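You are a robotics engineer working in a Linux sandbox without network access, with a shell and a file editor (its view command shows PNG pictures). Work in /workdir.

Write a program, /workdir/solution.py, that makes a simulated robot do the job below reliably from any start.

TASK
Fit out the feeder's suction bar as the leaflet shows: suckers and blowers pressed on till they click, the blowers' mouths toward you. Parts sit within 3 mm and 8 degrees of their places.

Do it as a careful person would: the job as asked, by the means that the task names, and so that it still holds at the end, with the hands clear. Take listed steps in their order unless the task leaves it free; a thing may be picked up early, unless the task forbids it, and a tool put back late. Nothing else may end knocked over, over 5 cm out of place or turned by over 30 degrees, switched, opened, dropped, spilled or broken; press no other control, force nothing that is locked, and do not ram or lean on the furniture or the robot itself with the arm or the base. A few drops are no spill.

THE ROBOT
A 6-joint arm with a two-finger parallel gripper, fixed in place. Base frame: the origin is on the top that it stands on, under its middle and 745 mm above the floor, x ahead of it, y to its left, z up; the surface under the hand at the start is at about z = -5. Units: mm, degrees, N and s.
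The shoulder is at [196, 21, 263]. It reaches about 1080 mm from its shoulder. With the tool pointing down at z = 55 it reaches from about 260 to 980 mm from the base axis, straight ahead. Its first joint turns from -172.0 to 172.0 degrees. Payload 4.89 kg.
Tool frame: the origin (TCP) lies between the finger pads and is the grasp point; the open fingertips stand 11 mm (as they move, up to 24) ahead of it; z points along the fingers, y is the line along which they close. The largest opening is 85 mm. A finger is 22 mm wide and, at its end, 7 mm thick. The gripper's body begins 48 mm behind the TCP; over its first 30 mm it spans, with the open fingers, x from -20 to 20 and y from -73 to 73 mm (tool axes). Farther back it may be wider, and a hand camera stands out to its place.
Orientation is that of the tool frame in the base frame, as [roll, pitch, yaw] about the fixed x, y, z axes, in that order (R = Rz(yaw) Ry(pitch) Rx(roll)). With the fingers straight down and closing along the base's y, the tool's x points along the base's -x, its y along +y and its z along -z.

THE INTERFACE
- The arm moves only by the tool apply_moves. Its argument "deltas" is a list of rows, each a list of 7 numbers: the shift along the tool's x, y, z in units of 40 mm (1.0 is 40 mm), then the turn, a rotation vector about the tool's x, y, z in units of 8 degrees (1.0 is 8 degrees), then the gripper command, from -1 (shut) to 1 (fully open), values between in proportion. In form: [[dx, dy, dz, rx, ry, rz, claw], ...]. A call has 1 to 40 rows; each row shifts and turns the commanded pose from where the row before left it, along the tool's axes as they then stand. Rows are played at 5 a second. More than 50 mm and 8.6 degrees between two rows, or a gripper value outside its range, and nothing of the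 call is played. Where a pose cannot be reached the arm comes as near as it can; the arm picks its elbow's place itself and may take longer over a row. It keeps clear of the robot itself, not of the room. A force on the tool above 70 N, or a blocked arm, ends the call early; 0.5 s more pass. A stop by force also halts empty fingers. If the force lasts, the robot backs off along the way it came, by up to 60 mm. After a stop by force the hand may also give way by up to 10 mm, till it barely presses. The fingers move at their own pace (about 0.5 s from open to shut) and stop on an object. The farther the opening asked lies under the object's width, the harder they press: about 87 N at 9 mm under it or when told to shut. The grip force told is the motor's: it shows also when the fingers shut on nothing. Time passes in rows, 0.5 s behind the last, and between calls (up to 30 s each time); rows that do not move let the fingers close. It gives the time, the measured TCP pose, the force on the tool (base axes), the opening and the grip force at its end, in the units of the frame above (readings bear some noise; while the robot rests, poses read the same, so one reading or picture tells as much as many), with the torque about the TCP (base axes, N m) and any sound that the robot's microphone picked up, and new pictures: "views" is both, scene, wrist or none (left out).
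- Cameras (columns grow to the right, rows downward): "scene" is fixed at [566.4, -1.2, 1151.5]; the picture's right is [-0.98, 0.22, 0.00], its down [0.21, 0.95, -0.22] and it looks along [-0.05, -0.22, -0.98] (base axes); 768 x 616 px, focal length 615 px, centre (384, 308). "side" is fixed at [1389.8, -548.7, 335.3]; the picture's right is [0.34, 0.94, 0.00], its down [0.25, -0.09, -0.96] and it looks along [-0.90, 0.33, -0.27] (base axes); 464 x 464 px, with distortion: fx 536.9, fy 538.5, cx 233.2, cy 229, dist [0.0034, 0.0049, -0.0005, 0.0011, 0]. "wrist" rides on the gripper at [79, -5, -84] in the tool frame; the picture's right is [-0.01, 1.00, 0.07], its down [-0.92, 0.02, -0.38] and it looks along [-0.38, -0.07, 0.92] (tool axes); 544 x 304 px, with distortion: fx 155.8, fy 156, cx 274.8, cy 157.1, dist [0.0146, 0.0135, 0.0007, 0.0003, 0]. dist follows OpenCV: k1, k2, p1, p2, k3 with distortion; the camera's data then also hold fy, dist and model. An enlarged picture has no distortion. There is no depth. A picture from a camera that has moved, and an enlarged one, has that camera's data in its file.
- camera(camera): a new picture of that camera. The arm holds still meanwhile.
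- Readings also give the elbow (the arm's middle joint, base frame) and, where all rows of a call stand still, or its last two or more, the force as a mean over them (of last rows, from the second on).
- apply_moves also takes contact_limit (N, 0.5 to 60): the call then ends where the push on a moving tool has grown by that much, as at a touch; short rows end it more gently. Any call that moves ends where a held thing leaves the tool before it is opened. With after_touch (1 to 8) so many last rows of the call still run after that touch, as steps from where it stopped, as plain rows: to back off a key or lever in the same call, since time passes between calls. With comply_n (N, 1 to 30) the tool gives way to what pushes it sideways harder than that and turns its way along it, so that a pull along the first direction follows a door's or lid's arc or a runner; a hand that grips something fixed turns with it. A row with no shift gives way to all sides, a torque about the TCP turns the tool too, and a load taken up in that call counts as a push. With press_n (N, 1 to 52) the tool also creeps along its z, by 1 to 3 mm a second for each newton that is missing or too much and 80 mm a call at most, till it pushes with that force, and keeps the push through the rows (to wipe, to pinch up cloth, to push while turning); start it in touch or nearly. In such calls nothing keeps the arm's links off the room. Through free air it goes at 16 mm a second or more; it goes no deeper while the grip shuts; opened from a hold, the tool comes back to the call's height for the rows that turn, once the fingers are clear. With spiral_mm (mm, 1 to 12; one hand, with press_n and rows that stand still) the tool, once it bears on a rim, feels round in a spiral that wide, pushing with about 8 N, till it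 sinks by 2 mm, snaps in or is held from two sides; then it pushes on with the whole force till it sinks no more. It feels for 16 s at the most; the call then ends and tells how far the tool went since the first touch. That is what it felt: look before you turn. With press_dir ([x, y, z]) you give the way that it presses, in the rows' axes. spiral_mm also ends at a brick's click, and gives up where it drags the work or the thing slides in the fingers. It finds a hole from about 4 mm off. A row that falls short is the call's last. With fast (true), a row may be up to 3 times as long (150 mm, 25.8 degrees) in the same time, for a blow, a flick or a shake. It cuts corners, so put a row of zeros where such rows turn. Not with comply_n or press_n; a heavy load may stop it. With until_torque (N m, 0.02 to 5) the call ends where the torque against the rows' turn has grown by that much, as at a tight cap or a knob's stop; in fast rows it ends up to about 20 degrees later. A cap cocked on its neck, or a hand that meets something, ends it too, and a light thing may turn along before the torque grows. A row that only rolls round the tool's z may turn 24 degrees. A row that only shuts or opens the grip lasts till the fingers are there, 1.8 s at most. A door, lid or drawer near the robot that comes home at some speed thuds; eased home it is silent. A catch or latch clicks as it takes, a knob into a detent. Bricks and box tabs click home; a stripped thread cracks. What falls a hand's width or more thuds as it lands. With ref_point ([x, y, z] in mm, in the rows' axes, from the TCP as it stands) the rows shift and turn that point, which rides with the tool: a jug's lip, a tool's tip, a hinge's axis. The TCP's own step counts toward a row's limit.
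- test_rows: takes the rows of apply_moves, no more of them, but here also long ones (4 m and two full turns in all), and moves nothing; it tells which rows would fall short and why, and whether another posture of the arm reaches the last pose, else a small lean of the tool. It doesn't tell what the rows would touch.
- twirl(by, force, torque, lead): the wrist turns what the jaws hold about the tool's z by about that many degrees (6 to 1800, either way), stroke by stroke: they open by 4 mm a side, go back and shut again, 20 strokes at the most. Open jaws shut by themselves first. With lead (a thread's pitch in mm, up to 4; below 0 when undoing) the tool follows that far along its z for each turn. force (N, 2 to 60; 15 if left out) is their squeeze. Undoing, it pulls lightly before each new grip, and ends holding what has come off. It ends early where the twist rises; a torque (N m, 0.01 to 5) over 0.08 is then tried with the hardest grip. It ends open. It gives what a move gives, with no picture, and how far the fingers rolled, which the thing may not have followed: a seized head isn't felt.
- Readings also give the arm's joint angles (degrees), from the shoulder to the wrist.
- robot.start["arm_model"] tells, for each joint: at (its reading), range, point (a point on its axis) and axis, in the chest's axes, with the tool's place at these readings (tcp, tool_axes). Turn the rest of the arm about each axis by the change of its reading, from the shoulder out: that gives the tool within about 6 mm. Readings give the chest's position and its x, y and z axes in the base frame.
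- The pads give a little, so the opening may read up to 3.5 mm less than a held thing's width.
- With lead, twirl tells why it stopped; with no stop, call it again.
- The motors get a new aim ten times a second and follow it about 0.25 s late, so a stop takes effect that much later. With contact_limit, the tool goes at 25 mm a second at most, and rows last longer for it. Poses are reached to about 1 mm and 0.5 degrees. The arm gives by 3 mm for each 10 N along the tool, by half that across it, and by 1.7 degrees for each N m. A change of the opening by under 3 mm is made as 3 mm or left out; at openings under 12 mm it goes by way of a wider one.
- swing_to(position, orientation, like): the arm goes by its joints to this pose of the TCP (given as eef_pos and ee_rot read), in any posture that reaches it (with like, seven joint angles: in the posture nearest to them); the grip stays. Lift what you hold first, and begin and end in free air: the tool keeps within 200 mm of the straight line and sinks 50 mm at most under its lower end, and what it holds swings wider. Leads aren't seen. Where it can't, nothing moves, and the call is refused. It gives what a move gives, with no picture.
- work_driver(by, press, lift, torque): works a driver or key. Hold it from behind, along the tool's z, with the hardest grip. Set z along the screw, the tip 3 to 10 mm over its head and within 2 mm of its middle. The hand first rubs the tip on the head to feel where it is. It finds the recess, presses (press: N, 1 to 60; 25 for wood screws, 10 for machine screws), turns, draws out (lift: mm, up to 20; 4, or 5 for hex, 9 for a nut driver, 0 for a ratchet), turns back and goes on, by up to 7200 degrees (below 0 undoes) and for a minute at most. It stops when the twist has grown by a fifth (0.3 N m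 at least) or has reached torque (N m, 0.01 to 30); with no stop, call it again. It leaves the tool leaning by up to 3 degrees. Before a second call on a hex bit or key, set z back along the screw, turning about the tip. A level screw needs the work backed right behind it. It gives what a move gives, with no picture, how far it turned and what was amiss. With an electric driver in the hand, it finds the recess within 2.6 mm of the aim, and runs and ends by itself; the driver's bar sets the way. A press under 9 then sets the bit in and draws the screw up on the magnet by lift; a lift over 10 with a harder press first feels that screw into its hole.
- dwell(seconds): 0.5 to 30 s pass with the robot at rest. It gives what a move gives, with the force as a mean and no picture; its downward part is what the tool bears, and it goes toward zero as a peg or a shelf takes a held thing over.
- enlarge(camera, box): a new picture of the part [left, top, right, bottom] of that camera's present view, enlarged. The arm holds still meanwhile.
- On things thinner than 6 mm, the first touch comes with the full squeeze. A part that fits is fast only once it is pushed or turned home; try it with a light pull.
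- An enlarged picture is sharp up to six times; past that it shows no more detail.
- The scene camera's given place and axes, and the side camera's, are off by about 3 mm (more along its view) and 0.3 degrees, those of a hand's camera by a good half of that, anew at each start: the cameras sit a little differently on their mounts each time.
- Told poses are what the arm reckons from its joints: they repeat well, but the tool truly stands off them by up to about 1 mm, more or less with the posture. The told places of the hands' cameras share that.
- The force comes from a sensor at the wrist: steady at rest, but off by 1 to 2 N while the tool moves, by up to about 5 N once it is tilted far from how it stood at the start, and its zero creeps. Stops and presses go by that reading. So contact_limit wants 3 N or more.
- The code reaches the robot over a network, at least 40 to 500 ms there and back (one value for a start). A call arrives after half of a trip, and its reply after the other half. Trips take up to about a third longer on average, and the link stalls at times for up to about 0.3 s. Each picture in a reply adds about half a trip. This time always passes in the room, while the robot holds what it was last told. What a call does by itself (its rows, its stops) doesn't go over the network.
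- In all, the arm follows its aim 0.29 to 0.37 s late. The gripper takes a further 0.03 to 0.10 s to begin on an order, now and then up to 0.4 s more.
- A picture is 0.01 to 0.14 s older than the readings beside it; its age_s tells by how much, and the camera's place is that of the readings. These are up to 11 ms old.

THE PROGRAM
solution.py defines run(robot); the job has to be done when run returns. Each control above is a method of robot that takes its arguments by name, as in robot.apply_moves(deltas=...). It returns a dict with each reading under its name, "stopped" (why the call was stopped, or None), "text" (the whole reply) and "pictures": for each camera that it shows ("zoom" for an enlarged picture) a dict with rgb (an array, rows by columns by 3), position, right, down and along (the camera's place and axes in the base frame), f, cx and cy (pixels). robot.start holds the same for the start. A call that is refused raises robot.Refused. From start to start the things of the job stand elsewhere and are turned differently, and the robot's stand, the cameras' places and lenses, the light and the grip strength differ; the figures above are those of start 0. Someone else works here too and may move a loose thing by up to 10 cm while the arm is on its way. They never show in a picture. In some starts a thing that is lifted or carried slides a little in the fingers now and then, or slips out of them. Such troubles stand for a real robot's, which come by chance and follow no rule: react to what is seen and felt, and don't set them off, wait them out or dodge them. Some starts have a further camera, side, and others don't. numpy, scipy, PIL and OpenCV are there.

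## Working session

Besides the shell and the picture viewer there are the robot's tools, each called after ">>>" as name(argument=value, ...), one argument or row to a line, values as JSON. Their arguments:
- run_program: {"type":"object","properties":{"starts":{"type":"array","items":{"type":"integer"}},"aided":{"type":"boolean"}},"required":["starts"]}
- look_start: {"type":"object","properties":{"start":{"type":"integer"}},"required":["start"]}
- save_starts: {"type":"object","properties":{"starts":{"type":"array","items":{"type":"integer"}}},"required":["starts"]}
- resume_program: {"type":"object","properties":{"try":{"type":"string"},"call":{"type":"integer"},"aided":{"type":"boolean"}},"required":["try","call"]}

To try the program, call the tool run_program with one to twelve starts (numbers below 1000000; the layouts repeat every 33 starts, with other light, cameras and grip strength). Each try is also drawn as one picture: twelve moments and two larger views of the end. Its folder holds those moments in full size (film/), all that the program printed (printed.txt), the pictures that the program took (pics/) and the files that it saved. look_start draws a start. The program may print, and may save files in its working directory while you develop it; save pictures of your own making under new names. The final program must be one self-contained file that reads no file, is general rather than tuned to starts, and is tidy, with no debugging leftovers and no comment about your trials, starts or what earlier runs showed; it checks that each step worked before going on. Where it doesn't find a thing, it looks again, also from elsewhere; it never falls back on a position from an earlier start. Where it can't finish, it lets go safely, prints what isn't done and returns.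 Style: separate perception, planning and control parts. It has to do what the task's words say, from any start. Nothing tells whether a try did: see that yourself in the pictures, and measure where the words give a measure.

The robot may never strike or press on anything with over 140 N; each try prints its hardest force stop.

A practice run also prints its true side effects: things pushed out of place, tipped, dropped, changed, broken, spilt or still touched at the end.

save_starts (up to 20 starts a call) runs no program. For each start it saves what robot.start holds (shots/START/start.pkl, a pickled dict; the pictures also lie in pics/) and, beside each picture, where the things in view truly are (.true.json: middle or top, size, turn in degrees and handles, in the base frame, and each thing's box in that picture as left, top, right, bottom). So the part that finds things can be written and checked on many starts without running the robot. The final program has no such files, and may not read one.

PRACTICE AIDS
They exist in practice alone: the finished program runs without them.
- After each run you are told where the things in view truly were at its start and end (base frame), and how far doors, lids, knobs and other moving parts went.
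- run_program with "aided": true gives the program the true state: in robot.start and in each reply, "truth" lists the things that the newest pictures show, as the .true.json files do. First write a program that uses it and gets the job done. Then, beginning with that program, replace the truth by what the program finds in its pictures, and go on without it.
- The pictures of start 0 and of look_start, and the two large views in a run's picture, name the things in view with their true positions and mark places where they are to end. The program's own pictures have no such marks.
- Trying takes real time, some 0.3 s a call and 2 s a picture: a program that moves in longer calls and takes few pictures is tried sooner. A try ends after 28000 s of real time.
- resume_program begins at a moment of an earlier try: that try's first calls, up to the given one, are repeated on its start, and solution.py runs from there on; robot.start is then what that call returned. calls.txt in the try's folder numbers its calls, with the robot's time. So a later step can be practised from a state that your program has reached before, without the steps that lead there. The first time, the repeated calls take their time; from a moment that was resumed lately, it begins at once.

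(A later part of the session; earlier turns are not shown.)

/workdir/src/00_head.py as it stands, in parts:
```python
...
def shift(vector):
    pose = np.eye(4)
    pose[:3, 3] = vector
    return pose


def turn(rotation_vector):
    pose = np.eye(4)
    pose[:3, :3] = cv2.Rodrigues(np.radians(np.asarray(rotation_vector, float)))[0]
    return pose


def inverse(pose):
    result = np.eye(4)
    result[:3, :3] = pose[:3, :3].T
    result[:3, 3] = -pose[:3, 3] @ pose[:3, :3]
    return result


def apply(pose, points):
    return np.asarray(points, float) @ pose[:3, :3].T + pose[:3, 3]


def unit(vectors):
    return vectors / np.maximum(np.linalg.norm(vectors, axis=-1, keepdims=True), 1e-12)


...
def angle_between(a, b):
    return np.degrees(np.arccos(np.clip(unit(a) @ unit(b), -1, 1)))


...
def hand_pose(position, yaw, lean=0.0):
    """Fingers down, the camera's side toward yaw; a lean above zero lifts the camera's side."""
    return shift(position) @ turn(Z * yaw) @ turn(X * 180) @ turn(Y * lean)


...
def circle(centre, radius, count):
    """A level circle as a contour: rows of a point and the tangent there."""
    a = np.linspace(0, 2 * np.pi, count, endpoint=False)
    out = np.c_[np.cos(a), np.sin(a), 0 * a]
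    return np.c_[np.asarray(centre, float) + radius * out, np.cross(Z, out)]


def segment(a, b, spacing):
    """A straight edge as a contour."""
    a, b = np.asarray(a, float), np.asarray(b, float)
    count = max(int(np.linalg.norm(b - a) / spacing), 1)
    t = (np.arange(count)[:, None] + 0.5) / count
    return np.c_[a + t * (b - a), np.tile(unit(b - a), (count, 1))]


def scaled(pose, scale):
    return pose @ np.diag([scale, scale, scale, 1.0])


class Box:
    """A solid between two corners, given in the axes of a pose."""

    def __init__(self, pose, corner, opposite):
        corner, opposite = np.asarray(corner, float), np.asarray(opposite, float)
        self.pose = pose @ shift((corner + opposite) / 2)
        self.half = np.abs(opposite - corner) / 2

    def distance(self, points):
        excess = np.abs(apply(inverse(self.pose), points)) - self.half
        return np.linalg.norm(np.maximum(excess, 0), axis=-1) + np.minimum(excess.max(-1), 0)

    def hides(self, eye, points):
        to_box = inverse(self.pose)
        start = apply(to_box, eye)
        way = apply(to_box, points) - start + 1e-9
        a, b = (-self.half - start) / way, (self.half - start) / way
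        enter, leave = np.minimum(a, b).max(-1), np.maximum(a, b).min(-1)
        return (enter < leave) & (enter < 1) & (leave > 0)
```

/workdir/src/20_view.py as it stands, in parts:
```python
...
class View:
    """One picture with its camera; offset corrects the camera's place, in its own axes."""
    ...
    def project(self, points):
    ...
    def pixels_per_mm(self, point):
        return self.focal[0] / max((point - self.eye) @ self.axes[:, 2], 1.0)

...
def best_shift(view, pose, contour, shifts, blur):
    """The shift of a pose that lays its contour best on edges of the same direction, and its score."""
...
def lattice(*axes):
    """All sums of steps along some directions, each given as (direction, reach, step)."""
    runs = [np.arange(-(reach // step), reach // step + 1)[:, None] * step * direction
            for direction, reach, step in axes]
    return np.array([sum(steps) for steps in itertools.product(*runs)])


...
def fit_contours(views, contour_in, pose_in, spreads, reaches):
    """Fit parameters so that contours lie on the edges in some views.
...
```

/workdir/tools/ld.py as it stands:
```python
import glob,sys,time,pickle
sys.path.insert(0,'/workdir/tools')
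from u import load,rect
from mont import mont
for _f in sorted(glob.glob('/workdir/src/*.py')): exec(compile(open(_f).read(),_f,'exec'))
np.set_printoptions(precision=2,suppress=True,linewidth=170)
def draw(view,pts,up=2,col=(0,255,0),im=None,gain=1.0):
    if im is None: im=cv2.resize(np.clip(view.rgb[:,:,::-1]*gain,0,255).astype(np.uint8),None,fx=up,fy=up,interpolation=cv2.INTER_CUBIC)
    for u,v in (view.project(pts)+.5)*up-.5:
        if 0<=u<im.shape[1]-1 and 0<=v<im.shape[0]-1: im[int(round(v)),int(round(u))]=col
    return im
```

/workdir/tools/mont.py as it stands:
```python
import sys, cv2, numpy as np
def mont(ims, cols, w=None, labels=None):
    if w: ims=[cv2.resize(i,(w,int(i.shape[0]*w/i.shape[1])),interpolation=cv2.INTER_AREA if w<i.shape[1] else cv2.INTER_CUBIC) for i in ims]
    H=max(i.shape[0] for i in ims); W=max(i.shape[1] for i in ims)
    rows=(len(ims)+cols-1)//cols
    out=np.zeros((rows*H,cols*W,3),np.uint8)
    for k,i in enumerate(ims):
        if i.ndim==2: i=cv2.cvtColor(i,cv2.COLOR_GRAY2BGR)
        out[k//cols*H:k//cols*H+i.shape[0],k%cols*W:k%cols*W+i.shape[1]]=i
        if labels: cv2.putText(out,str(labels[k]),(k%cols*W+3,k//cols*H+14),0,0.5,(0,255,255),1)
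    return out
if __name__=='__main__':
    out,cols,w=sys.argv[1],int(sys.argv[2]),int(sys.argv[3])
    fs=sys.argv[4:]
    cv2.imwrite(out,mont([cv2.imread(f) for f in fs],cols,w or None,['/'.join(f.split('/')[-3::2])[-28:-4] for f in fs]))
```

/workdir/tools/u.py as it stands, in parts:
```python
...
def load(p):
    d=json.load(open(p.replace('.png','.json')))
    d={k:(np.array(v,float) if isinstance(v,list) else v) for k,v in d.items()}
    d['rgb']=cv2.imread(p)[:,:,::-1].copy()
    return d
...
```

View /tmp/a.png

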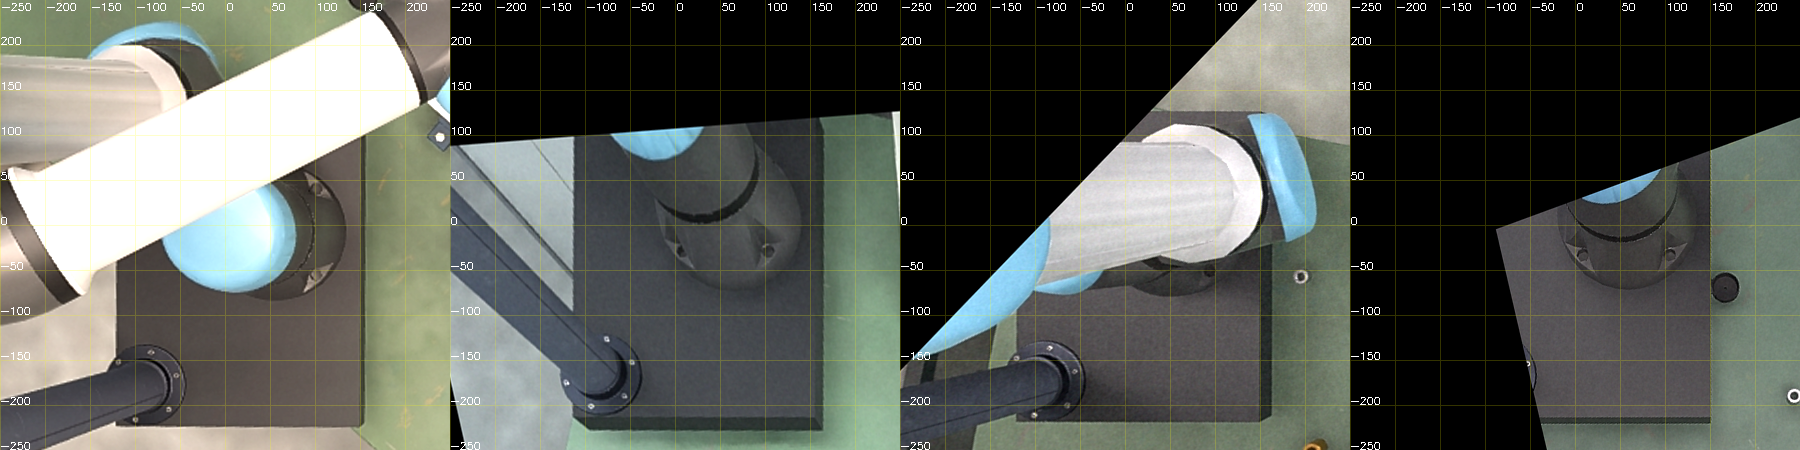

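```bash
cd /workdir && cat > src/12_bar.py <<'EOF'
@dataclass(frozen=True)
class Seat:
    """A place on the bar: a stem with its bore, or a hole (height zero)."""
    x: float
    height: float
    radius: float
    bore: float


OUTER_STEMS = (Seat(-125, 35, 6.0, 2.4), Seat(125, 35, 6.0, 2.4))
INNER_STEMS = (Seat(-25, 25, 4.5, 1.8), Seat(25, 25, 4.5, 1.8))
HOLES = (Seat(-75, 0, 0.0, 4.2), Seat(75, 0, 0.0, 4.2))
SEATS = OUTER_STEMS + INNER_STEMS + HOLES
BAR_HALF_LENGTH, BAR_HALF_WIDTH, BAR_HEIGHT = 150.0, 18.0, 46.0
NIPPLE = np.array([162.0, 0.0, -13.0])
ROUGH_BENCH_LEVEL = -5.0


class Bar:
    """The suction bar. Origin: the middle of its top. x points to the hose nipple, and -y is the
    label's side, which faces the leaflet's reader. All parts share the bar's scale."""

    def __init__(self, pose, scale):
        self.pose, self.scale = pose, scale
        self.frame = scaled(pose, scale)
        self.centre = pose[:3, 3]
        self.bench_level = self.centre[2] - BAR_HEIGHT * scale

    @staticmethod
    @lru_cache
    def contour():
        """The edges of the top face, the holes and the bores of the stems."""
        corners = np.array([[1, 1, 0], [-1, 1, 0], [-1, -1, 0], [1, -1, 0]]) * [BAR_HALF_LENGTH, BAR_HALF_WIDTH, 0]
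        edges = [segment(corners[k - 1], corners[k], 8 if k % 2 else 3) for k in range(4)]
        return np.vstack(edges + [circle((seat.x, 0, seat.height), seat.bore, 20) for seat in SEATS])

    @cached_property
    def boxes(self):
        spans = [((-BAR_HALF_LENGTH, -BAR_HALF_WIDTH, -26), (BAR_HALF_LENGTH, BAR_HALF_WIDTH, 0)),
                 (NIPPLE - (12, 8, 8), NIPPLE + (12, 8, 8))]
        for x in (-100, 100):
            spans += [((x - 14, -50, -BAR_HEIGHT), (x + 14, 50, -37)),
                      ((x - 5, -44, -37), (x + 5, 44, -33)),
                      ((x - 12, -26, -37), (x + 12, 26, -8))]
        spans += [((s.x - s.radius, -s.radius, 0), (s.x + s.radius, s.radius, s.height)) for s in SEATS if s.height]
        return [Box(self.pose, *(np.array(span, float) * self.scale)) for span in spans]

    def seat_top(self, seat):
        return apply(self.frame, (seat.x, 0, seat.height))

    def home(self, kind, seat):
        """The pose of a part that is fitted as the leaflet shows, a mouth toward the label's side."""
        return self.pose @ shift(np.array([seat.x, 0, kind.home_height]) * self.scale) @ turn(Z * -90)


@dataclass(frozen=True)
class Kind:
    """A kind of part: a turned shape about z, with its origin in the face that it is seated on."""
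    name: str
    colour: str
    outline: tuple       # (z, radius) from the bottom up
    hollow: tuple        # (z, radius) of the empty space inside
    rims: tuple          # (z, radius) of the circles that show as edges
    grip: tuple          # (z, radius) of the band that the fingers take
    seats: tuple
    home_height: float   # of its origin over the bar's top
    lying_tilt: float    # of its axis when it lies on its side
    clicks: bool = False
    soft: bool = False
    has_mouth: bool = False

    @property
    def reversible(self):
        return not self.clicks


def sleeve_kind(name, colour, radius, bore, length, seats):
    rims = tuple((z, r) for z in (0, length) for r in (radius, bore + 0.4))
    return Kind(name, colour, ((0, radius), (length, radius)), ((0, bore), (length, bore)), rims,
                (length / 2, radius), seats, 0, 90)


def sucker_kind(name, colour, cup, neck, sleeve):
    socket = sleeve.seats[0].radius + 0.6
    return Kind(name, colour, ((0, neck), (7, neck), (14, cup), (22, cup)),
                ((0, socket), (9, socket), (9.1, 0), (14.9, 0), (15, cup - 1.5), (22, cup - 1.5)),
                ((0, socket), (0, neck), (14, cup), (22, cup), (22, cup - 1.5), (15, 1.9)),
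                (18, cup), sleeve.seats, sleeve.outline[-1][0], np.degrees(np.arctan2(14, cup - neck)),
                clicks=True, soft=True)


BRASS_SLEEVE = sleeve_kind("long brass sleeve", "brass", 11, 6.6, 26, OUTER_STEMS)
STEEL_SLEEVE = sleeve_kind("short steel sleeve", "steel", 9, 5.1, 16, INNER_STEMS)
BLACK_SUCKER = sucker_kind("big black sucker", "black", 18, 10.5, BRASS_SLEEVE)
BLUE_SUCKER = sucker_kind("small blue sucker", "blue", 14, 9, STEEL_SLEEVE)
BLOWER = Kind("red blower", "red", ((-14, 3.6), (-0.01, 3.6), (0, 8), (34, 8)), ((-14, 0), (34, 0)),
              ((-14, 3), (0, 8), (34, 8)), (8, 8), HOLES, 0, 90, clicks=True, has_mouth=True)
LEAFLET_ORDER = (BRASS_SLEEVE, STEEL_SLEEVE, BLACK_SUCKER, BLUE_SUCKER, BLOWER)

# The blower's fan-shaped mouth points along its x; on the bench the fan props it up a little.
MOUTH_X, MOUTH_HALF_WIDTH, MOUTH_Z, MOUTH_LIFT = (6.3, 24.0), (5.0, 11.0), (25.0, 32.0), 7.0
MOUTH_CORNERS = np.array([[(x, side * w, MOUTH_Z[k]) for side, k in ((1, 0), (1, 1), (-1, 1), (-1, 0))]
                          for x, w in zip(MOUTH_X, MOUTH_HALF_WIDTH)])


def is_inside(kind, points, skin):
    """Whether points in a part's own axes lie deeper than skin in its material."""
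    x, y, z = np.moveaxis(points, -1, 0)
    radius = np.hypot(x, y)
    outer = np.minimum(*(np.interp(z + dz, *zip(*kind.outline), left=0, right=0) for dz in (-skin, skin)))
    inner = np.maximum(*(np.interp(z + dz, *zip(*kind.hollow)) for dz in (-skin, skin)))
    inside = (radius < outer - skin) & (radius >= inner)
    if kind.has_mouth:
        inside |= ((x > 0) & (x < MOUTH_X[1] - skin) & (z > MOUTH_Z[0] + skin) & (z < MOUTH_Z[1] - skin)
                   & (np.abs(y) < np.interp(x, MOUTH_X, MOUTH_HALF_WIDTH) - skin))
    return inside


@lru_cache
def creases(kind):
    """All sharp edges of a part, as a contour."""
    edges = [circle((0, 0, z), r, int(4 * r) + 4) for z, r in kind.rims]
    if kind.has_mouth:
        root, tip = MOUTH_CORNERS
        edges += [segment(a, tip[k], 1.5) for k in range(4) for a in (root[k], tip[k - 1])]
    return np.vstack(edges)


def visible_contour(kind, eye):
    """The edges and outlines of a part that are seen from a point in its own axes."""
    edges = [creases(kind)]
    for (z0, r0), (z1, r1) in zip(kind.outline, kind.outline[1:]):
        grazing = (r0 + (r1 - r0) / (z1 - z0) * (eye[2] - z0)) / max(np.hypot(*eye[:2]), 1e-6)
        if z1 - z0 > 1 and abs(grazing) < 1:
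            for a in np.arctan2(eye[1], eye[0]) + np.arccos(grazing) * np.array([-1, 1]):
                out = np.array([np.cos(a), np.sin(a), 0])
                edges.append(segment(out * r0 + Z * z0, out * r1 + Z * z1, 1.5))
    contour = np.vstack(edges)
    sight = contour[:, None, :3] + unit(eye - contour[:, None, :3]) * np.geomspace(0.7, 45, 24)[:, None]
    return contour[~is_inside(kind, sight, 0.15).any(1)]


@lru_cache
def convex_pieces(kind):
    """Point sets whose hulls together make up a part."""
    rings = [circle((0, 0, z), r, 20)[:, :3] for z, r in kind.outline]
    pieces = [np.vstack(pair) for pair in zip(rings, rings[1:])]
    return pieces + [MOUTH_CORNERS.reshape(-1, 3)] * kind.has_mouth


@lru_cache
def resting_poses(kind):
    """The ways in which a part can rest on a level top, its grip band over the origin."""
    turns = [turn(Y * kind.lying_tilt)]
    if kind.has_mouth:
        turns = [turns[0] @ turn(Z * side * (90 + MOUTH_LIFT)) for side in (1, -1)]
    else:
        turns.insert(0, np.eye(4))
    if not kind.reversible:
        turns.append(turn(Y * 180))
    centred = [rotation @ shift(-Z * kind.grip[0]) for rotation in turns]
    return [shift(-Z * apply(pose, np.vstack(convex_pieces(kind)))[:, 2].min()) @ pose for pose in centred]


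class Part:
    """A part of some kind at a pose."""

    def __init__(self, kind, pose, scale):
        self.kind, self.pose, self.scale = kind, pose, scale
        self.frame = scaled(pose, scale)
        self.axis = pose[:3, 2]
        self.grip_point = apply(self.frame, Z * kind.grip[0])
        self.middle = apply(self.frame, Z * kind.outline[-1][0] / 2)
        self.width = 2 * kind.grip[1] * scale

    @classmethod
    def resting(cls, kind, rest, spot, yaw, scale):
        return cls(kind, scaled(scaled(shift(spot) @ turn(Z * yaw), scale) @ rest, 1 / scale), scale)

    def at(self, pose):
        return Part(self.kind, pose, self.scale)

    @property
    def tilt(self):
        return angle_between(self.axis, Z)

    @cached_property
    def points(self):
        return apply(self.frame, np.vstack(convex_pieces(self.kind)))

    def contour_from(self, eye):
        return visible_contour(self.kind, apply(inverse(self.pose), eye) / self.scale)

    def mouth_distance(self, points):
        x, y, z = np.moveaxis(apply(inverse(self.pose), points) / self.scale, -1, 0)
        excess = np.stack([np.maximum(MOUTH_X[0] - x, x - MOUTH_X[1]), np.maximum(MOUTH_Z[0] - z, z - MOUTH_Z[1]),
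                           np.abs(y) - np.interp(x, MOUTH_X, MOUTH_HALF_WIDTH)], -1)
        return self.scale * signed_length(excess)

    def distance(self, points):
        local = apply(inverse(self.pose), points) / self.scale
        radius, z = np.hypot(local[..., 0], local[..., 1]), local[..., 2]
        nearest = self.mouth_distance(points) if self.kind.has_mouth else np.inf
        for (z0, r0), (z1, r1) in zip(self.kind.outline, self.kind.outline[1:]):
            excess = np.stack([radius - max(r0, r1), np.maximum(z0 - z, z - z1)], -1)
            nearest = np.minimum(nearest, self.scale * signed_length(excess))
        return nearest

    def hides(self, eye, points):
        way = unit(points - eye)
        reach = np.minimum(way @ (self.middle - eye), np.linalg.norm(points - eye, axis=-1) - 12)
        return np.any([self.distance(eye + way * (reach + d)[..., None]) < 1 for d in (-12, -6, 0, 6, 11)], 0)


EOF
python3 - <<'EOF'
s=open('src/00_head.py').read()
s=s.replace('''        excess = np.abs(apply(inverse(self.pose), points)) - self.half
        return np.linalg.norm(np.maximum(excess, 0), axis=-1) + np.minimum(excess.max(-1), 0)
''','''        return signed_length(np.abs(apply(inverse(self.pose), points)) - self.half)

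    def corners(self, grown=0.0):
        return apply(self.pose, np.array(list(itertools.product((-1, 1), repeat=3))) * (self.half + grown))

    def surface(self, spacing):
        runs = [np.linspace(-1, 1, int(np.ceil(2 * half / spacing)) + 1) for half in self.half]
        grid = np.stack(np.meshgrid(*runs), -1).reshape(-1, 3)
        return apply(self.pose, grid[np.abs(grid).max(1) == 1] * self.half)
''').replace('''class Box:''','''def signed_length(excess):
    """Distance to a solid from how far a point exceeds each of its bounds; below zero inside."""
    return np.linalg.norm(np.maximum(excess, 0), axis=-1) + np.minimum(excess.max(-1), 0)


class Box:''')
s+='''class Capsule:
    """A round bar with round ends."""

    def __init__(self, start, end, radius):
        self.start, self.end, self.radius = np.asarray(start, float), np.asarray(end, float), radius

    def distance(self, points):
        way = self.end - self.start
        along = np.clip((points - self.start) @ way / (way @ way), 0, 1)
        return np.linalg.norm(points - self.start - along[..., None] * way, axis=-1) - self.radius

    def balls(self):
        """Rows of centre and radius that fill it."""
        count = int(np.linalg.norm(self.end - self.start) / self.radius * 2) + 2
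        return np.c_[np.linspace(self.start, self.end, count), np.full(count, self.radius)]

    def hides(self, eye, points):
        centres = self.balls()[:, :3] - eye
        ahead = unit(points - eye) @ centres.T
        return np.any((centres ** 2).sum(1) - ahead ** 2 < self.radius ** 2, -1)


'''
open('src/00_head.py','w').write(s)
EOF
cat > src/14_arm.py <<'EOF'
FULL_OPENING, FINGER_HALF_WIDTH, FINGER_REACH = 85.0, 11.0, 24.0
STAND_PLATE = Box(np.eye(4), (-122, -222, 55), (154, 130, 102))
STAND = (STAND_PLATE, Box(np.eye(4), (-122, -122, -20), (122, 122, 55)),
         Capsule((-80, -170, 100), (-80, -170, 1200), 40), Capsule((60, 0, 150), (60, 0, 280), 75))


@lru_cache
def finger_boxes(opening):
    """The pads, their backings and the linkage behind them, in tool axes."""
    inner = opening / 2
    tip = np.interp(opening, (30, 50, 70, FULL_OPENING), (FINGER_REACH, 21.7, 17, 11))
    spans = [(FINGER_HALF_WIDTH, inner, inner + 7, tip, tip - 38), (8, inner, inner + 13, tip - 3, tip - 38),
             (19.5, inner, inner + 15, tip - 37, tip - 78), (14, inner, inner + 31, tip - 42, tip - 60),
             (14, inner, inner + 42, tip - 60, tip - 78), (20, 0, 61 + 0.3 * inner, tip - 76, -100)]
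    return [Box(np.eye(4), (-x, side * y0, z0), (x, side * y1, z1))
            for x, y0, y1, z0, z1 in spans for side in (1, -1)]


class Hand:
    """The gripper's shape, with the camera on one side and a housing on the other."""

    def __init__(self, camera_pose):
        self.camera_pose = camera_pose
        self.eye = camera_pose[:3, 3]
        camera = self.eye - 16 * camera_pose[:3, 2]
        housing = Box(np.eye(4), (-57, -18, -73), (-20, 18, -120)).surface(12)
        self._rigid = np.vstack([np.c_[housing, np.zeros(len(housing))], [[*camera, 24]],
                                 Capsule(camera, (35, 0, -125), 12).balls(),
                                 Capsule((0, 0, -120), (0, 0, -200), 43).balls()])
        self._balls = {}

    def balls(self, opening):
        """Rows of centre and radius that cover the hand, in tool axes."""
        opening = round(opening)
        if opening not in self._balls:
            skin = np.vstack([box.surface(5 if k < 4 else 11) for k, box in enumerate(finger_boxes(opening))])
            self._balls[opening] = np.vstack([np.c_[skin, np.zeros(len(skin))], self._rigid])
        return self._balls[opening]

    @staticmethod
    def blockers(pose, opening):
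        return [Box(pose @ box.pose, -box.half - 1, box.half + 1) for box in finger_boxes(round(opening))]


class Kinematics:
    """The six-joint arm, elbow up, with its lengths taken from the robot's own arm model."""
    MOVING = [0, 1, 3, 4, 5, 6]

    def __init__(self, start):
        model = start["arm_model"]
        point, across = np.array(model["point"], float), np.array(model["axis"][1])
        self.root = point[0] + start["chest position"]
        self.upper, self.fore = (np.linalg.norm(np.cross(point[k + 1] - point[k], across)) for k in (2, 3))
        self.shoulder_side, self.fore_side, self.wrist_side = ((point[k] - point[0]) @ across for k in (1, 4, 5))
        to_tool, tool_axis = model["tcp"] - point[5], np.array(model["axis"][6])
        self.hand = to_tool @ tool_axis
        self.wrist = np.linalg.norm(np.cross(to_tool, tool_axis))
        self.limits = np.array(model["range"], float)[self.MOVING] + [4, -4]
        self.limits[2, 0] = 14       # keep away from the stretched elbow
        self.limits[4] = 22, 158     # and from the stretched wrist

    def _chain(self, joints):
        """The arm plane's normal, elbow and forearm's end in that plane, and the tool's pose."""
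        swing, shoulder, elbow, nod, sway, roll = joints
        plane = shift(self.root) @ turn(Z * swing)
        at_elbow = plane @ turn(Y * shoulder) @ shift(Z * self.upper)
        at_wrist = at_elbow @ turn(Y * elbow) @ shift(Z * self.fore)
        tool = (at_wrist @ turn(Y * -nod) @ shift((self.wrist, self.wrist_side, 0)) @ turn(X * (90 - sway))
                @ turn(Y * 180) @ turn(Z * roll) @ shift(Z * self.hand))
        return plane[:3, 1], at_elbow[:3, 3], at_wrist[:3, 3], tool

    def pose(self, joints):
        return self._chain(joints)[3]

    def links(self, joints):
        """Shoulder, upper arm, forearm and the three wrist housings."""
        side, elbow, wrist, tool = self._chain(joints)
        corner, head = wrist + side * self.wrist_side, apply(tool, -Z * self.hand)
        return [Capsule(self.root, self.root + side * (self.shoulder_side + 20), 66),
                Capsule(self.root + side * self.shoulder_side, elbow + side * self.shoulder_side, 58),
                Capsule(elbow + side * self.fore_side, wrist + side * self.fore_side, 48),
                Capsule(wrist - side * 25, corner, 46),
                Capsule(corner + unit(corner - head) * 30, head, 46),
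                Capsule(head - tool[:3, 2] * 30, head + tool[:3, 2] * 40, 46)]

    def joints(self, pose):
        """The joint angles that reach a pose, or None."""
        x_axis, z_axis = pose[:3, 0], pose[:3, 2]
        head = pose[:3, 3] - z_axis * self.hand - self.root
        radius = np.hypot(*head[:2])
        if radius < self.wrist_side + 40:
            return None
        swing = np.arctan2(head[1], head[0]) - np.arcsin(self.wrist_side / radius)
        out, side = np.array([np.cos(swing), np.sin(swing), 0]), np.array([-np.sin(swing), np.cos(swing), 0])
        pitch = np.arctan2(-z_axis @ out, -z_axis[2])
        link = out * np.cos(pitch) - Z * np.sin(pitch)
        wrist = head - link * self.wrist
        u, v = wrist @ out, wrist[2]
        bend = (u * u + v * v - self.upper ** 2 - self.fore ** 2) / (2 * self.upper * self.fore)
        if abs(bend) > 1:
            return None
        elbow = np.arccos(bend)
        shoulder = np.arctan2(u, v) - np.arctan2(self.fore * np.sin(elbow), self.upper + self.fore * bend)
        joints = np.degrees([swing, shoulder, elbow, shoulder + elbow - pitch,
                             np.arccos(np.clip(z_axis @ side, -1, 1)),
                             np.arctan2(pose[:3, 1] @ link, -x_axis @ link)])
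        return joints if np.all((joints > self.limits[:, 0]) & (joints < self.limits[:, 1])) else None

    def within_reach(self, position, nearest, farthest):
        """The position moved straight toward or away from the first joint into a range of distances."""
        out = (position - self.root) * (1, 1, 0)
        return position - out + unit(out) * np.clip(np.linalg.norm(out), nearest, farthest)


EOF
python3 - <<'EOF'
exec(open('tools/ld.py').read())
st=pickle.load(open('shots/0/start.pkl','rb'));K=Kinematics(st)
print(vars(K))
for q in ([-65.3, 35.4, 98.2, 78.5, 61.0, 18.5],[-42.6, 21.9, 116.9, 138.5, 89.9, 137.7]):
    T=K.pose(q);print(T[:3],K.joints(T))
print(hand_pose([461.6,-270.9,136.5],81,60)[:3])
s=.984;ims=[]
for f,kind,ri,spot,yaw in [('003_start0/pics/046',BRASS_SLEEVE,0,(531,-80),0),('004_start0/pics/022',STEEL_SLEEVE,0,(798,-338),0),('004_start0/pics/039',BLACK_SUCKER,0,(629,-336),0),('004_start0/pics/078',BLUE_SUCKER,0,(488,-339),0),
   ('005_start0/pics/005',BLOWER,0,(478,-107),81),('005_start0/pics/009',BLOWER,0,(478,-107),81),('005_start0/pics/014',BLOWER,0,(478,-107),81),('004_start0/pics/117',BLOWER,0,(478,-107),81),('002_start0/pics/011',BLACK_SUCKER,0,(629,-336),0),('002_start0/pics/011',BLUE_SUCKER,0,(488,-339),0)]:
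    v=View(load(f'runs/{f}_zoom.png'),offset=[-1.36,1.18,-.5]);p=Part.resting(kind,resting_poses(kind)[ri],[*spot,-4.5],yaw,s)
    d,sc=best_shift(v,p.frame,p.contour_from(v.eye),lattice((X,6,.7),(Y,6,.7)),.5);p=p.at(shift(d)@p.pose)
    t=time.time()
    pf=lambda q,v:scaled(shift(p.middle+[q[0],q[1],0])@turn(Z*q[2])@shift(-p.middle)@p.pose,s)
    q,su=fit_contours([v],lambda T,v:p.contour_from(v.eye),pf,[3,3,5],[1.2,.7])
    print(kind.name,d,round(sc,2),q,su,time.time()-t)
    up=5.5*1.3/v.pixels_per_mm(p.middle)
    im=draw(v,apply(pf(q,v),p.contour_from(v.eye)[:,:3]),up,gain=1.4);u0,v0=(v.project(p.middle)*up).astype(int)
    im=cv2.copyMakeBorder(im,200,200,200,200,0);ims.append(im[v0+10:v0+390,u0+20:u0+380])
cv2.imwrite('/tmp/a.png',mont(ims,5))
EOF
```

```text
{'root': array([ 60. ,   0.2, 262.7]), 'upper': np.float64(425.0274212053991), 'fore': np.float64(391.97252995671886), 'shoulder_side': np.float64(138.04044), 'fore_side': np.float64(6.970769999999996), 'wrist_side': np.float64(133.97922), 'hand': np.float64(242.11142999999998), 'wrist': np.float64(100.06416359501885), 'limits': array([[-166.,  166.],
       [ -91.,  108.],
       [  14.,  160.],
       [ -62.,  269.],
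       [  22.,  158.],
       [-171.,  171.]])}
[[   0.08    0.99    0.14  461.21]
 [   0.49   -0.16    0.85 -270.57]
 [   0.87    0.     -0.5   135.62]] [-65.3  35.4  98.2  78.5  61.   18.5]
[[   1.     -0.01   -0.    530.44]
 [  -0.01   -1.      0.   -249.81]
 [  -0.     -0.     -1.    119.5 ]] [-42.6  21.9 116.9 138.5  89.9 137.7]
[[   0.08    0.99    0.14  461.6 ]
 [   0.49   -0.16    0.86 -270.9 ]
 [   0.87    0.     -0.5   136.5 ]]
long brass sleeve [0.7 0.  0. ] 0.6 [ 0.    0.02 14.17] 0.71581346 0.010923385620117188
short steel sleeve [0.  0.7 0. ] 0.5 [ 0.28  0.16 -0.68] 0.71991414 0.00863194465637207
big black sucker [0.7 0.7 0. ] 0.45 [-0.14 -0.37 -0.  ] 0.8750713 0.00989842414855957
small blue sucker [0.7 0.  0. ] 0.58 [ 0.02 -0.26  0.  ] 0.88674927 0.008163690567016602
red blower [0.7 0.7 0. ] 0.55 [-0.41 -0.37 -0.69] 0.72812223 0.00830078125
red blower [0.  0.7 0. ] 0.57 [ 0.18 -0.45 -0.41] 0.791792 0.008296966552734375
red blower [0.7 0.  0. ] 0.47 [-0.39 -0.16 -0.4 ] 0.846759 0.007818937301635742
red blower [0.  0.7 0. ] 0.56 [-0.03  0.06 -0.45] 0.7277293 0.007355451583862305
big black sucker [ 2.1 -2.8  0. ] 0.57 [-0.29  0.07 -4.55] 0.56704146 0.010523796081542969
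small blue sucker [ 2.8 -3.5  0. ] 0.6 [-0.24  0.33 -0.02] 0.63500506 0.012076854705810547
```

View /tmp/a.png

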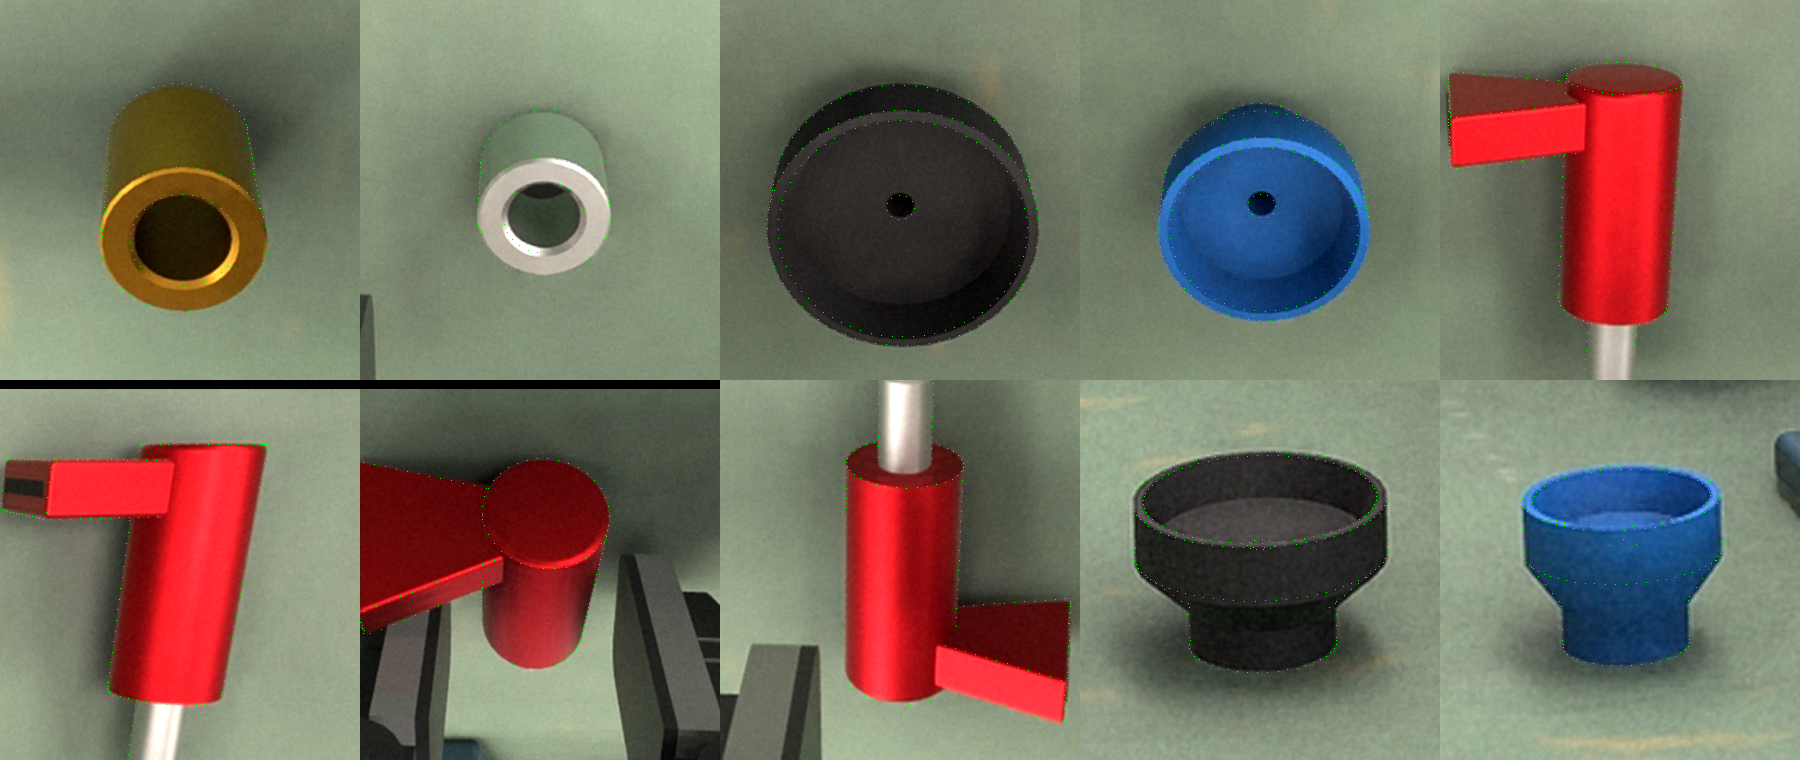

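```bash
cd /workdir && ls -la . src tools dev runs shots | head -120 && cat src/00_head.py
```

```text
.:
total 44
drwxr-xr-x  9 agent agent 4096 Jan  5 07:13 .
drwxr-xr-x 22 root  root  4096 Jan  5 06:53 ..
drwxr-xr-x  2 agent agent 4096 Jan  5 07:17 dev
drwxr-xr-x  2 agent agent 4096 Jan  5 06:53 pics
drwxr-xr-x  6 agent agent 4096 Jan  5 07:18 runs
drwxr-xr-x 22 agent agent 4096 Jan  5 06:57 shots
-rw-r--r--  1 agent agent 4872 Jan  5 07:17 solution.py
drwxr-xr-x  2 agent agent 4096 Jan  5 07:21 src
drwxr-xr-x  3 agent agent 4096 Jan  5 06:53 start0
drwxr-xr-x  2 agent agent 4096 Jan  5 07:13 tools

dev:
total 24
drwxr-xr-x 2 agent agent 4096 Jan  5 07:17 .
drwxr-xr-x 9 agent agent 4096 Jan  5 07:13 ..
-rw-r--r-- 1 agent agent 1415 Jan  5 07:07 e1.py
-rw-r--r-- 1 agent agent 1571 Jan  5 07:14 e2.py
-rw-r--r-- 1 agent agent 2087 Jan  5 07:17 e3.py
-rw-r--r-- 1 agent agent 2785 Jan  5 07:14 lib0.py

runs:
total 24
drwxr-xr-x 6 agent agent 4096 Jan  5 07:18 .
drwxr-xr-x 9 agent agent 4096 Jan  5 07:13 ..
drwxr-xr-x 4 agent agent 4096 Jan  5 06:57 002_start0
drwxr-xr-x 4 agent agent 4096 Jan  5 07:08 003_start0
drwxr-xr-x 4 agent agent 4096 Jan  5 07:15 004_start0
drwxr-xr-x 4 agent agent 4096 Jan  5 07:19 005_start0

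shots:
total 88
drwxr-xr-x 22 agent agent 4096 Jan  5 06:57 .
drwxr-xr-x  9 agent agent 4096 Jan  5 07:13 ..
drwxr-xr-x  3 agent agent 4096 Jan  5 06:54 0
drwxr-xr-x  3 agent agent 4096 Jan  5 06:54 1
drwxr-xr-x  3 agent agent 4096 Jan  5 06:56 10
drwxr-xr-x  3 agent agent 4096 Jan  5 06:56 11
drwxr-xr-x  3 agent agent 4096 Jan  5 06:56 12
drwxr-xr-x  3 agent agent 4096 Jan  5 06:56 13
drwxr-xr-x  3 agent agent 4096 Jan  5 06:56 14
drwxr-xr-x  3 agent agent 4096 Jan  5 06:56 15
drwxr-xr-x  3 agent agent 4096 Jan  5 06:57 16
drwxr-xr-x  3 agent agent 4096 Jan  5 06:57 17
drwxr-xr-x  3 agent agent 4096 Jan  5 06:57 18
drwxr-xr-x  3 agent agent 4096 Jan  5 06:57 19
drwxr-xr-x  3 agent agent 4096 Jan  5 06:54 2
drwxr-xr-x  3 agent agent 4096 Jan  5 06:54 3
drwxr-xr-x  3 agent agent 4096 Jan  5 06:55 4
drwxr-xr-x  3 agent agent 4096 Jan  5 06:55 5
drwxr-xr-x  3 agent agent 4096 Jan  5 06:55 6
drwxr-xr-x  3 agent agent 4096 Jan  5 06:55 7
drwxr-xr-x  3 agent agent 4096 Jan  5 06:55 8
drwxr-xr-x  3 agent agent 4096 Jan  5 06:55 9

src:
total 44
drwxr-xr-x 2 agent agent 4096 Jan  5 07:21 .
drwxr-xr-x 9 agent agent 4096 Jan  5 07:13 ..
-rw-r--r-- 1 agent agent 5345 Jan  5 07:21 00_head.py
-rw-r--r-- 1 agent agent 9631 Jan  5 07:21 12_bar.py
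-rw-r--r-- 1 agent agent 6181 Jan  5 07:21 14_arm.py
-rw-r--r-- 1 agent agent 7800 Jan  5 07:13 20_view.py

tools:
total 20
drwxr-xr-x 2 agent agent 4096 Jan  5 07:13 .
drwxr-xr-x 9 agent agent 4096 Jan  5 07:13 ..
-rw-r--r-- 1 agent agent  604 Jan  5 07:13 ld.py
-rw-r--r-- 1 agent agent  863 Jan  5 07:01 mont.py
-rw-r--r-- 1 agent agent 1830 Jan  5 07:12 u.py
"""Fit out the feeder's suction bar: sleeves first, then suckers, then blowers.

The file has four parts: models (parts, bar, arm), perception, planning and control.
Lengths are in mm, angles in degrees, forces in N; poses are 4 x 4 matrices in the base frame.
"""
import itertools
from dataclasses import dataclass
from functools import cached_property, lru_cache

import cv2
import numpy as np
from scipy import ndimage
from scipy.optimize import least_squares
from scipy.spatial.transform import Rotation

# ======================================================================================
# Models
# ======================================================================================

X, Y, Z = np.eye(3)


def shift(vector):
    pose = np.eye(4)
    pose[:3, 3] = vector
    return pose


def turn(rotation_vector):
    pose = np.eye(4)
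    pose[:3, :3] = cv2.Rodrigues(np.radians(np.asarray(rotation_vector, float)))[0]
    return pose


def inverse(pose):
    result = np.eye(4)
    result[:3, :3] = pose[:3, :3].T
    result[:3, 3] = -pose[:3, 3] @ pose[:3, :3]
    return result


def apply(pose, points):
    return np.asarray(points, float) @ pose[:3, :3].T + pose[:3, 3]


def unit(vectors):
    return vectors / np.maximum(np.linalg.norm(vectors, axis=-1, keepdims=True), 1e-12)


def wrap(angle):
    return (angle + 180.0) % 360.0 - 180.0


def azimuth(vector):
    return np.degrees(np.arctan2(vector[1], vector[0]))


def angle_between(a, b):
    return np.degrees(np.arccos(np.clip(unit(a) @ unit(b), -1, 1)))


def rotation_between(a, b):
    """Rotation vector, in the axes of pose a, that leads to pose b."""
    return Rotation.from_matrix(a[:3, :3].T @ b[:3, :3]).as_rotvec(degrees=True)


def hand_pose(position, yaw, lean=0.0):
    """Fingers down, the camera's side toward yaw; a lean above zero lifts the camera's side."""
    return shift(position) @ turn(Z * yaw) @ turn(X * 180) @ turn(Y * lean)


def line_of_poses(start, end, step, angle_step=8.0):
    """Poses from start (left out) to end, along a straight line and about one axis."""
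    way, twist = end[:3, 3] - start[:3, 3], rotation_between(start, end)
    count = int(np.ceil(max(np.linalg.norm(way) / step, np.linalg.norm(twist) / angle_step, 1)))
    return [shift(way * k / count) @ start @ turn(twist * k / count) for k in range(1, count + 1)]


def circle(centre, radius, count):
    """A level circle as a contour: rows of a point and the tangent there."""
    a = np.linspace(0, 2 * np.pi, count, endpoint=False)
    out = np.c_[np.cos(a), np.sin(a), 0 * a]
    return np.c_[np.asarray(centre, float) + radius * out, np.cross(Z, out)]


def segment(a, b, spacing):
    """A straight edge as a contour."""
    a, b = np.asarray(a, float), np.asarray(b, float)
    count = max(int(np.linalg.norm(b - a) / spacing), 1)
    t = (np.arange(count)[:, None] + 0.5) / count
    return np.c_[a + t * (b - a), np.tile(unit(b - a), (count, 1))]


def scaled(pose, scale):
    return pose @ np.diag([scale, scale, scale, 1.0])


def signed_length(excess):
    """Distance to a solid from how far a point exceeds each of its bounds; below zero inside."""
    return np.linalg.norm(np.maximum(excess, 0), axis=-1) + np.minimum(excess.max(-1), 0)


class Box:
    """A solid between two corners, given in the axes of a pose."""

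    def __init__(self, pose, corner, opposite):
        corner, opposite = np.asarray(corner, float), np.asarray(opposite, float)
        self.pose = pose @ shift((corner + opposite) / 2)
        self.half = np.abs(opposite - corner) / 2

    def distance(self, points):
        return signed_length(np.abs(apply(inverse(self.pose), points)) - self.half)

    def corners(self, grown=0.0):
        return apply(self.pose, np.array(list(itertools.product((-1, 1), repeat=3))) * (self.half + grown))

    def surface(self, spacing):
        runs = [np.linspace(-1, 1, int(np.ceil(2 * half / spacing)) + 1) for half in self.half]
        grid = np.stack(np.meshgrid(*runs), -1).reshape(-1, 3)
        return apply(self.pose, grid[np.abs(grid).max(1) == 1] * self.half)

    def hides(self, eye, points):
        to_box = inverse(self.pose)
        start = apply(to_box, eye)
        way = apply(to_box, points) - start + 1e-9
        a, b = (-self.half - start) / way, (self.half - start) / way
        enter, leave = np.minimum(a, b).max(-1), np.maximum(a, b).min(-1)
        return (enter < leave) & (enter < 1) & (leave > 0)


class Capsule:
    """A round bar with round ends."""

    def __init__(self, start, end, radius):
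        self.start, self.end, self.radius = np.asarray(start, float), np.asarray(end, float), radius

    def distance(self, points):
        way = self.end - self.start
        along = np.clip((points - self.start) @ way / (way @ way), 0, 1)
        return np.linalg.norm(points - self.start - along[..., None] * way, axis=-1) - self.radius

    def balls(self):
        """Rows of centre and radius that fill it."""
        count = int(np.linalg.norm(self.end - self.start) / self.radius * 2) + 2
        return np.c_[np.linspace(self.start, self.end, count), np.full(count, self.radius)]

    def hides(self, eye, points):
        centres = self.balls()[:, :3] - eye
        ahead = unit(points - eye) @ centres.T
        return np.any((centres ** 2).sum(1) - ahead ** 2 < self.radius ** 2, -1)
```

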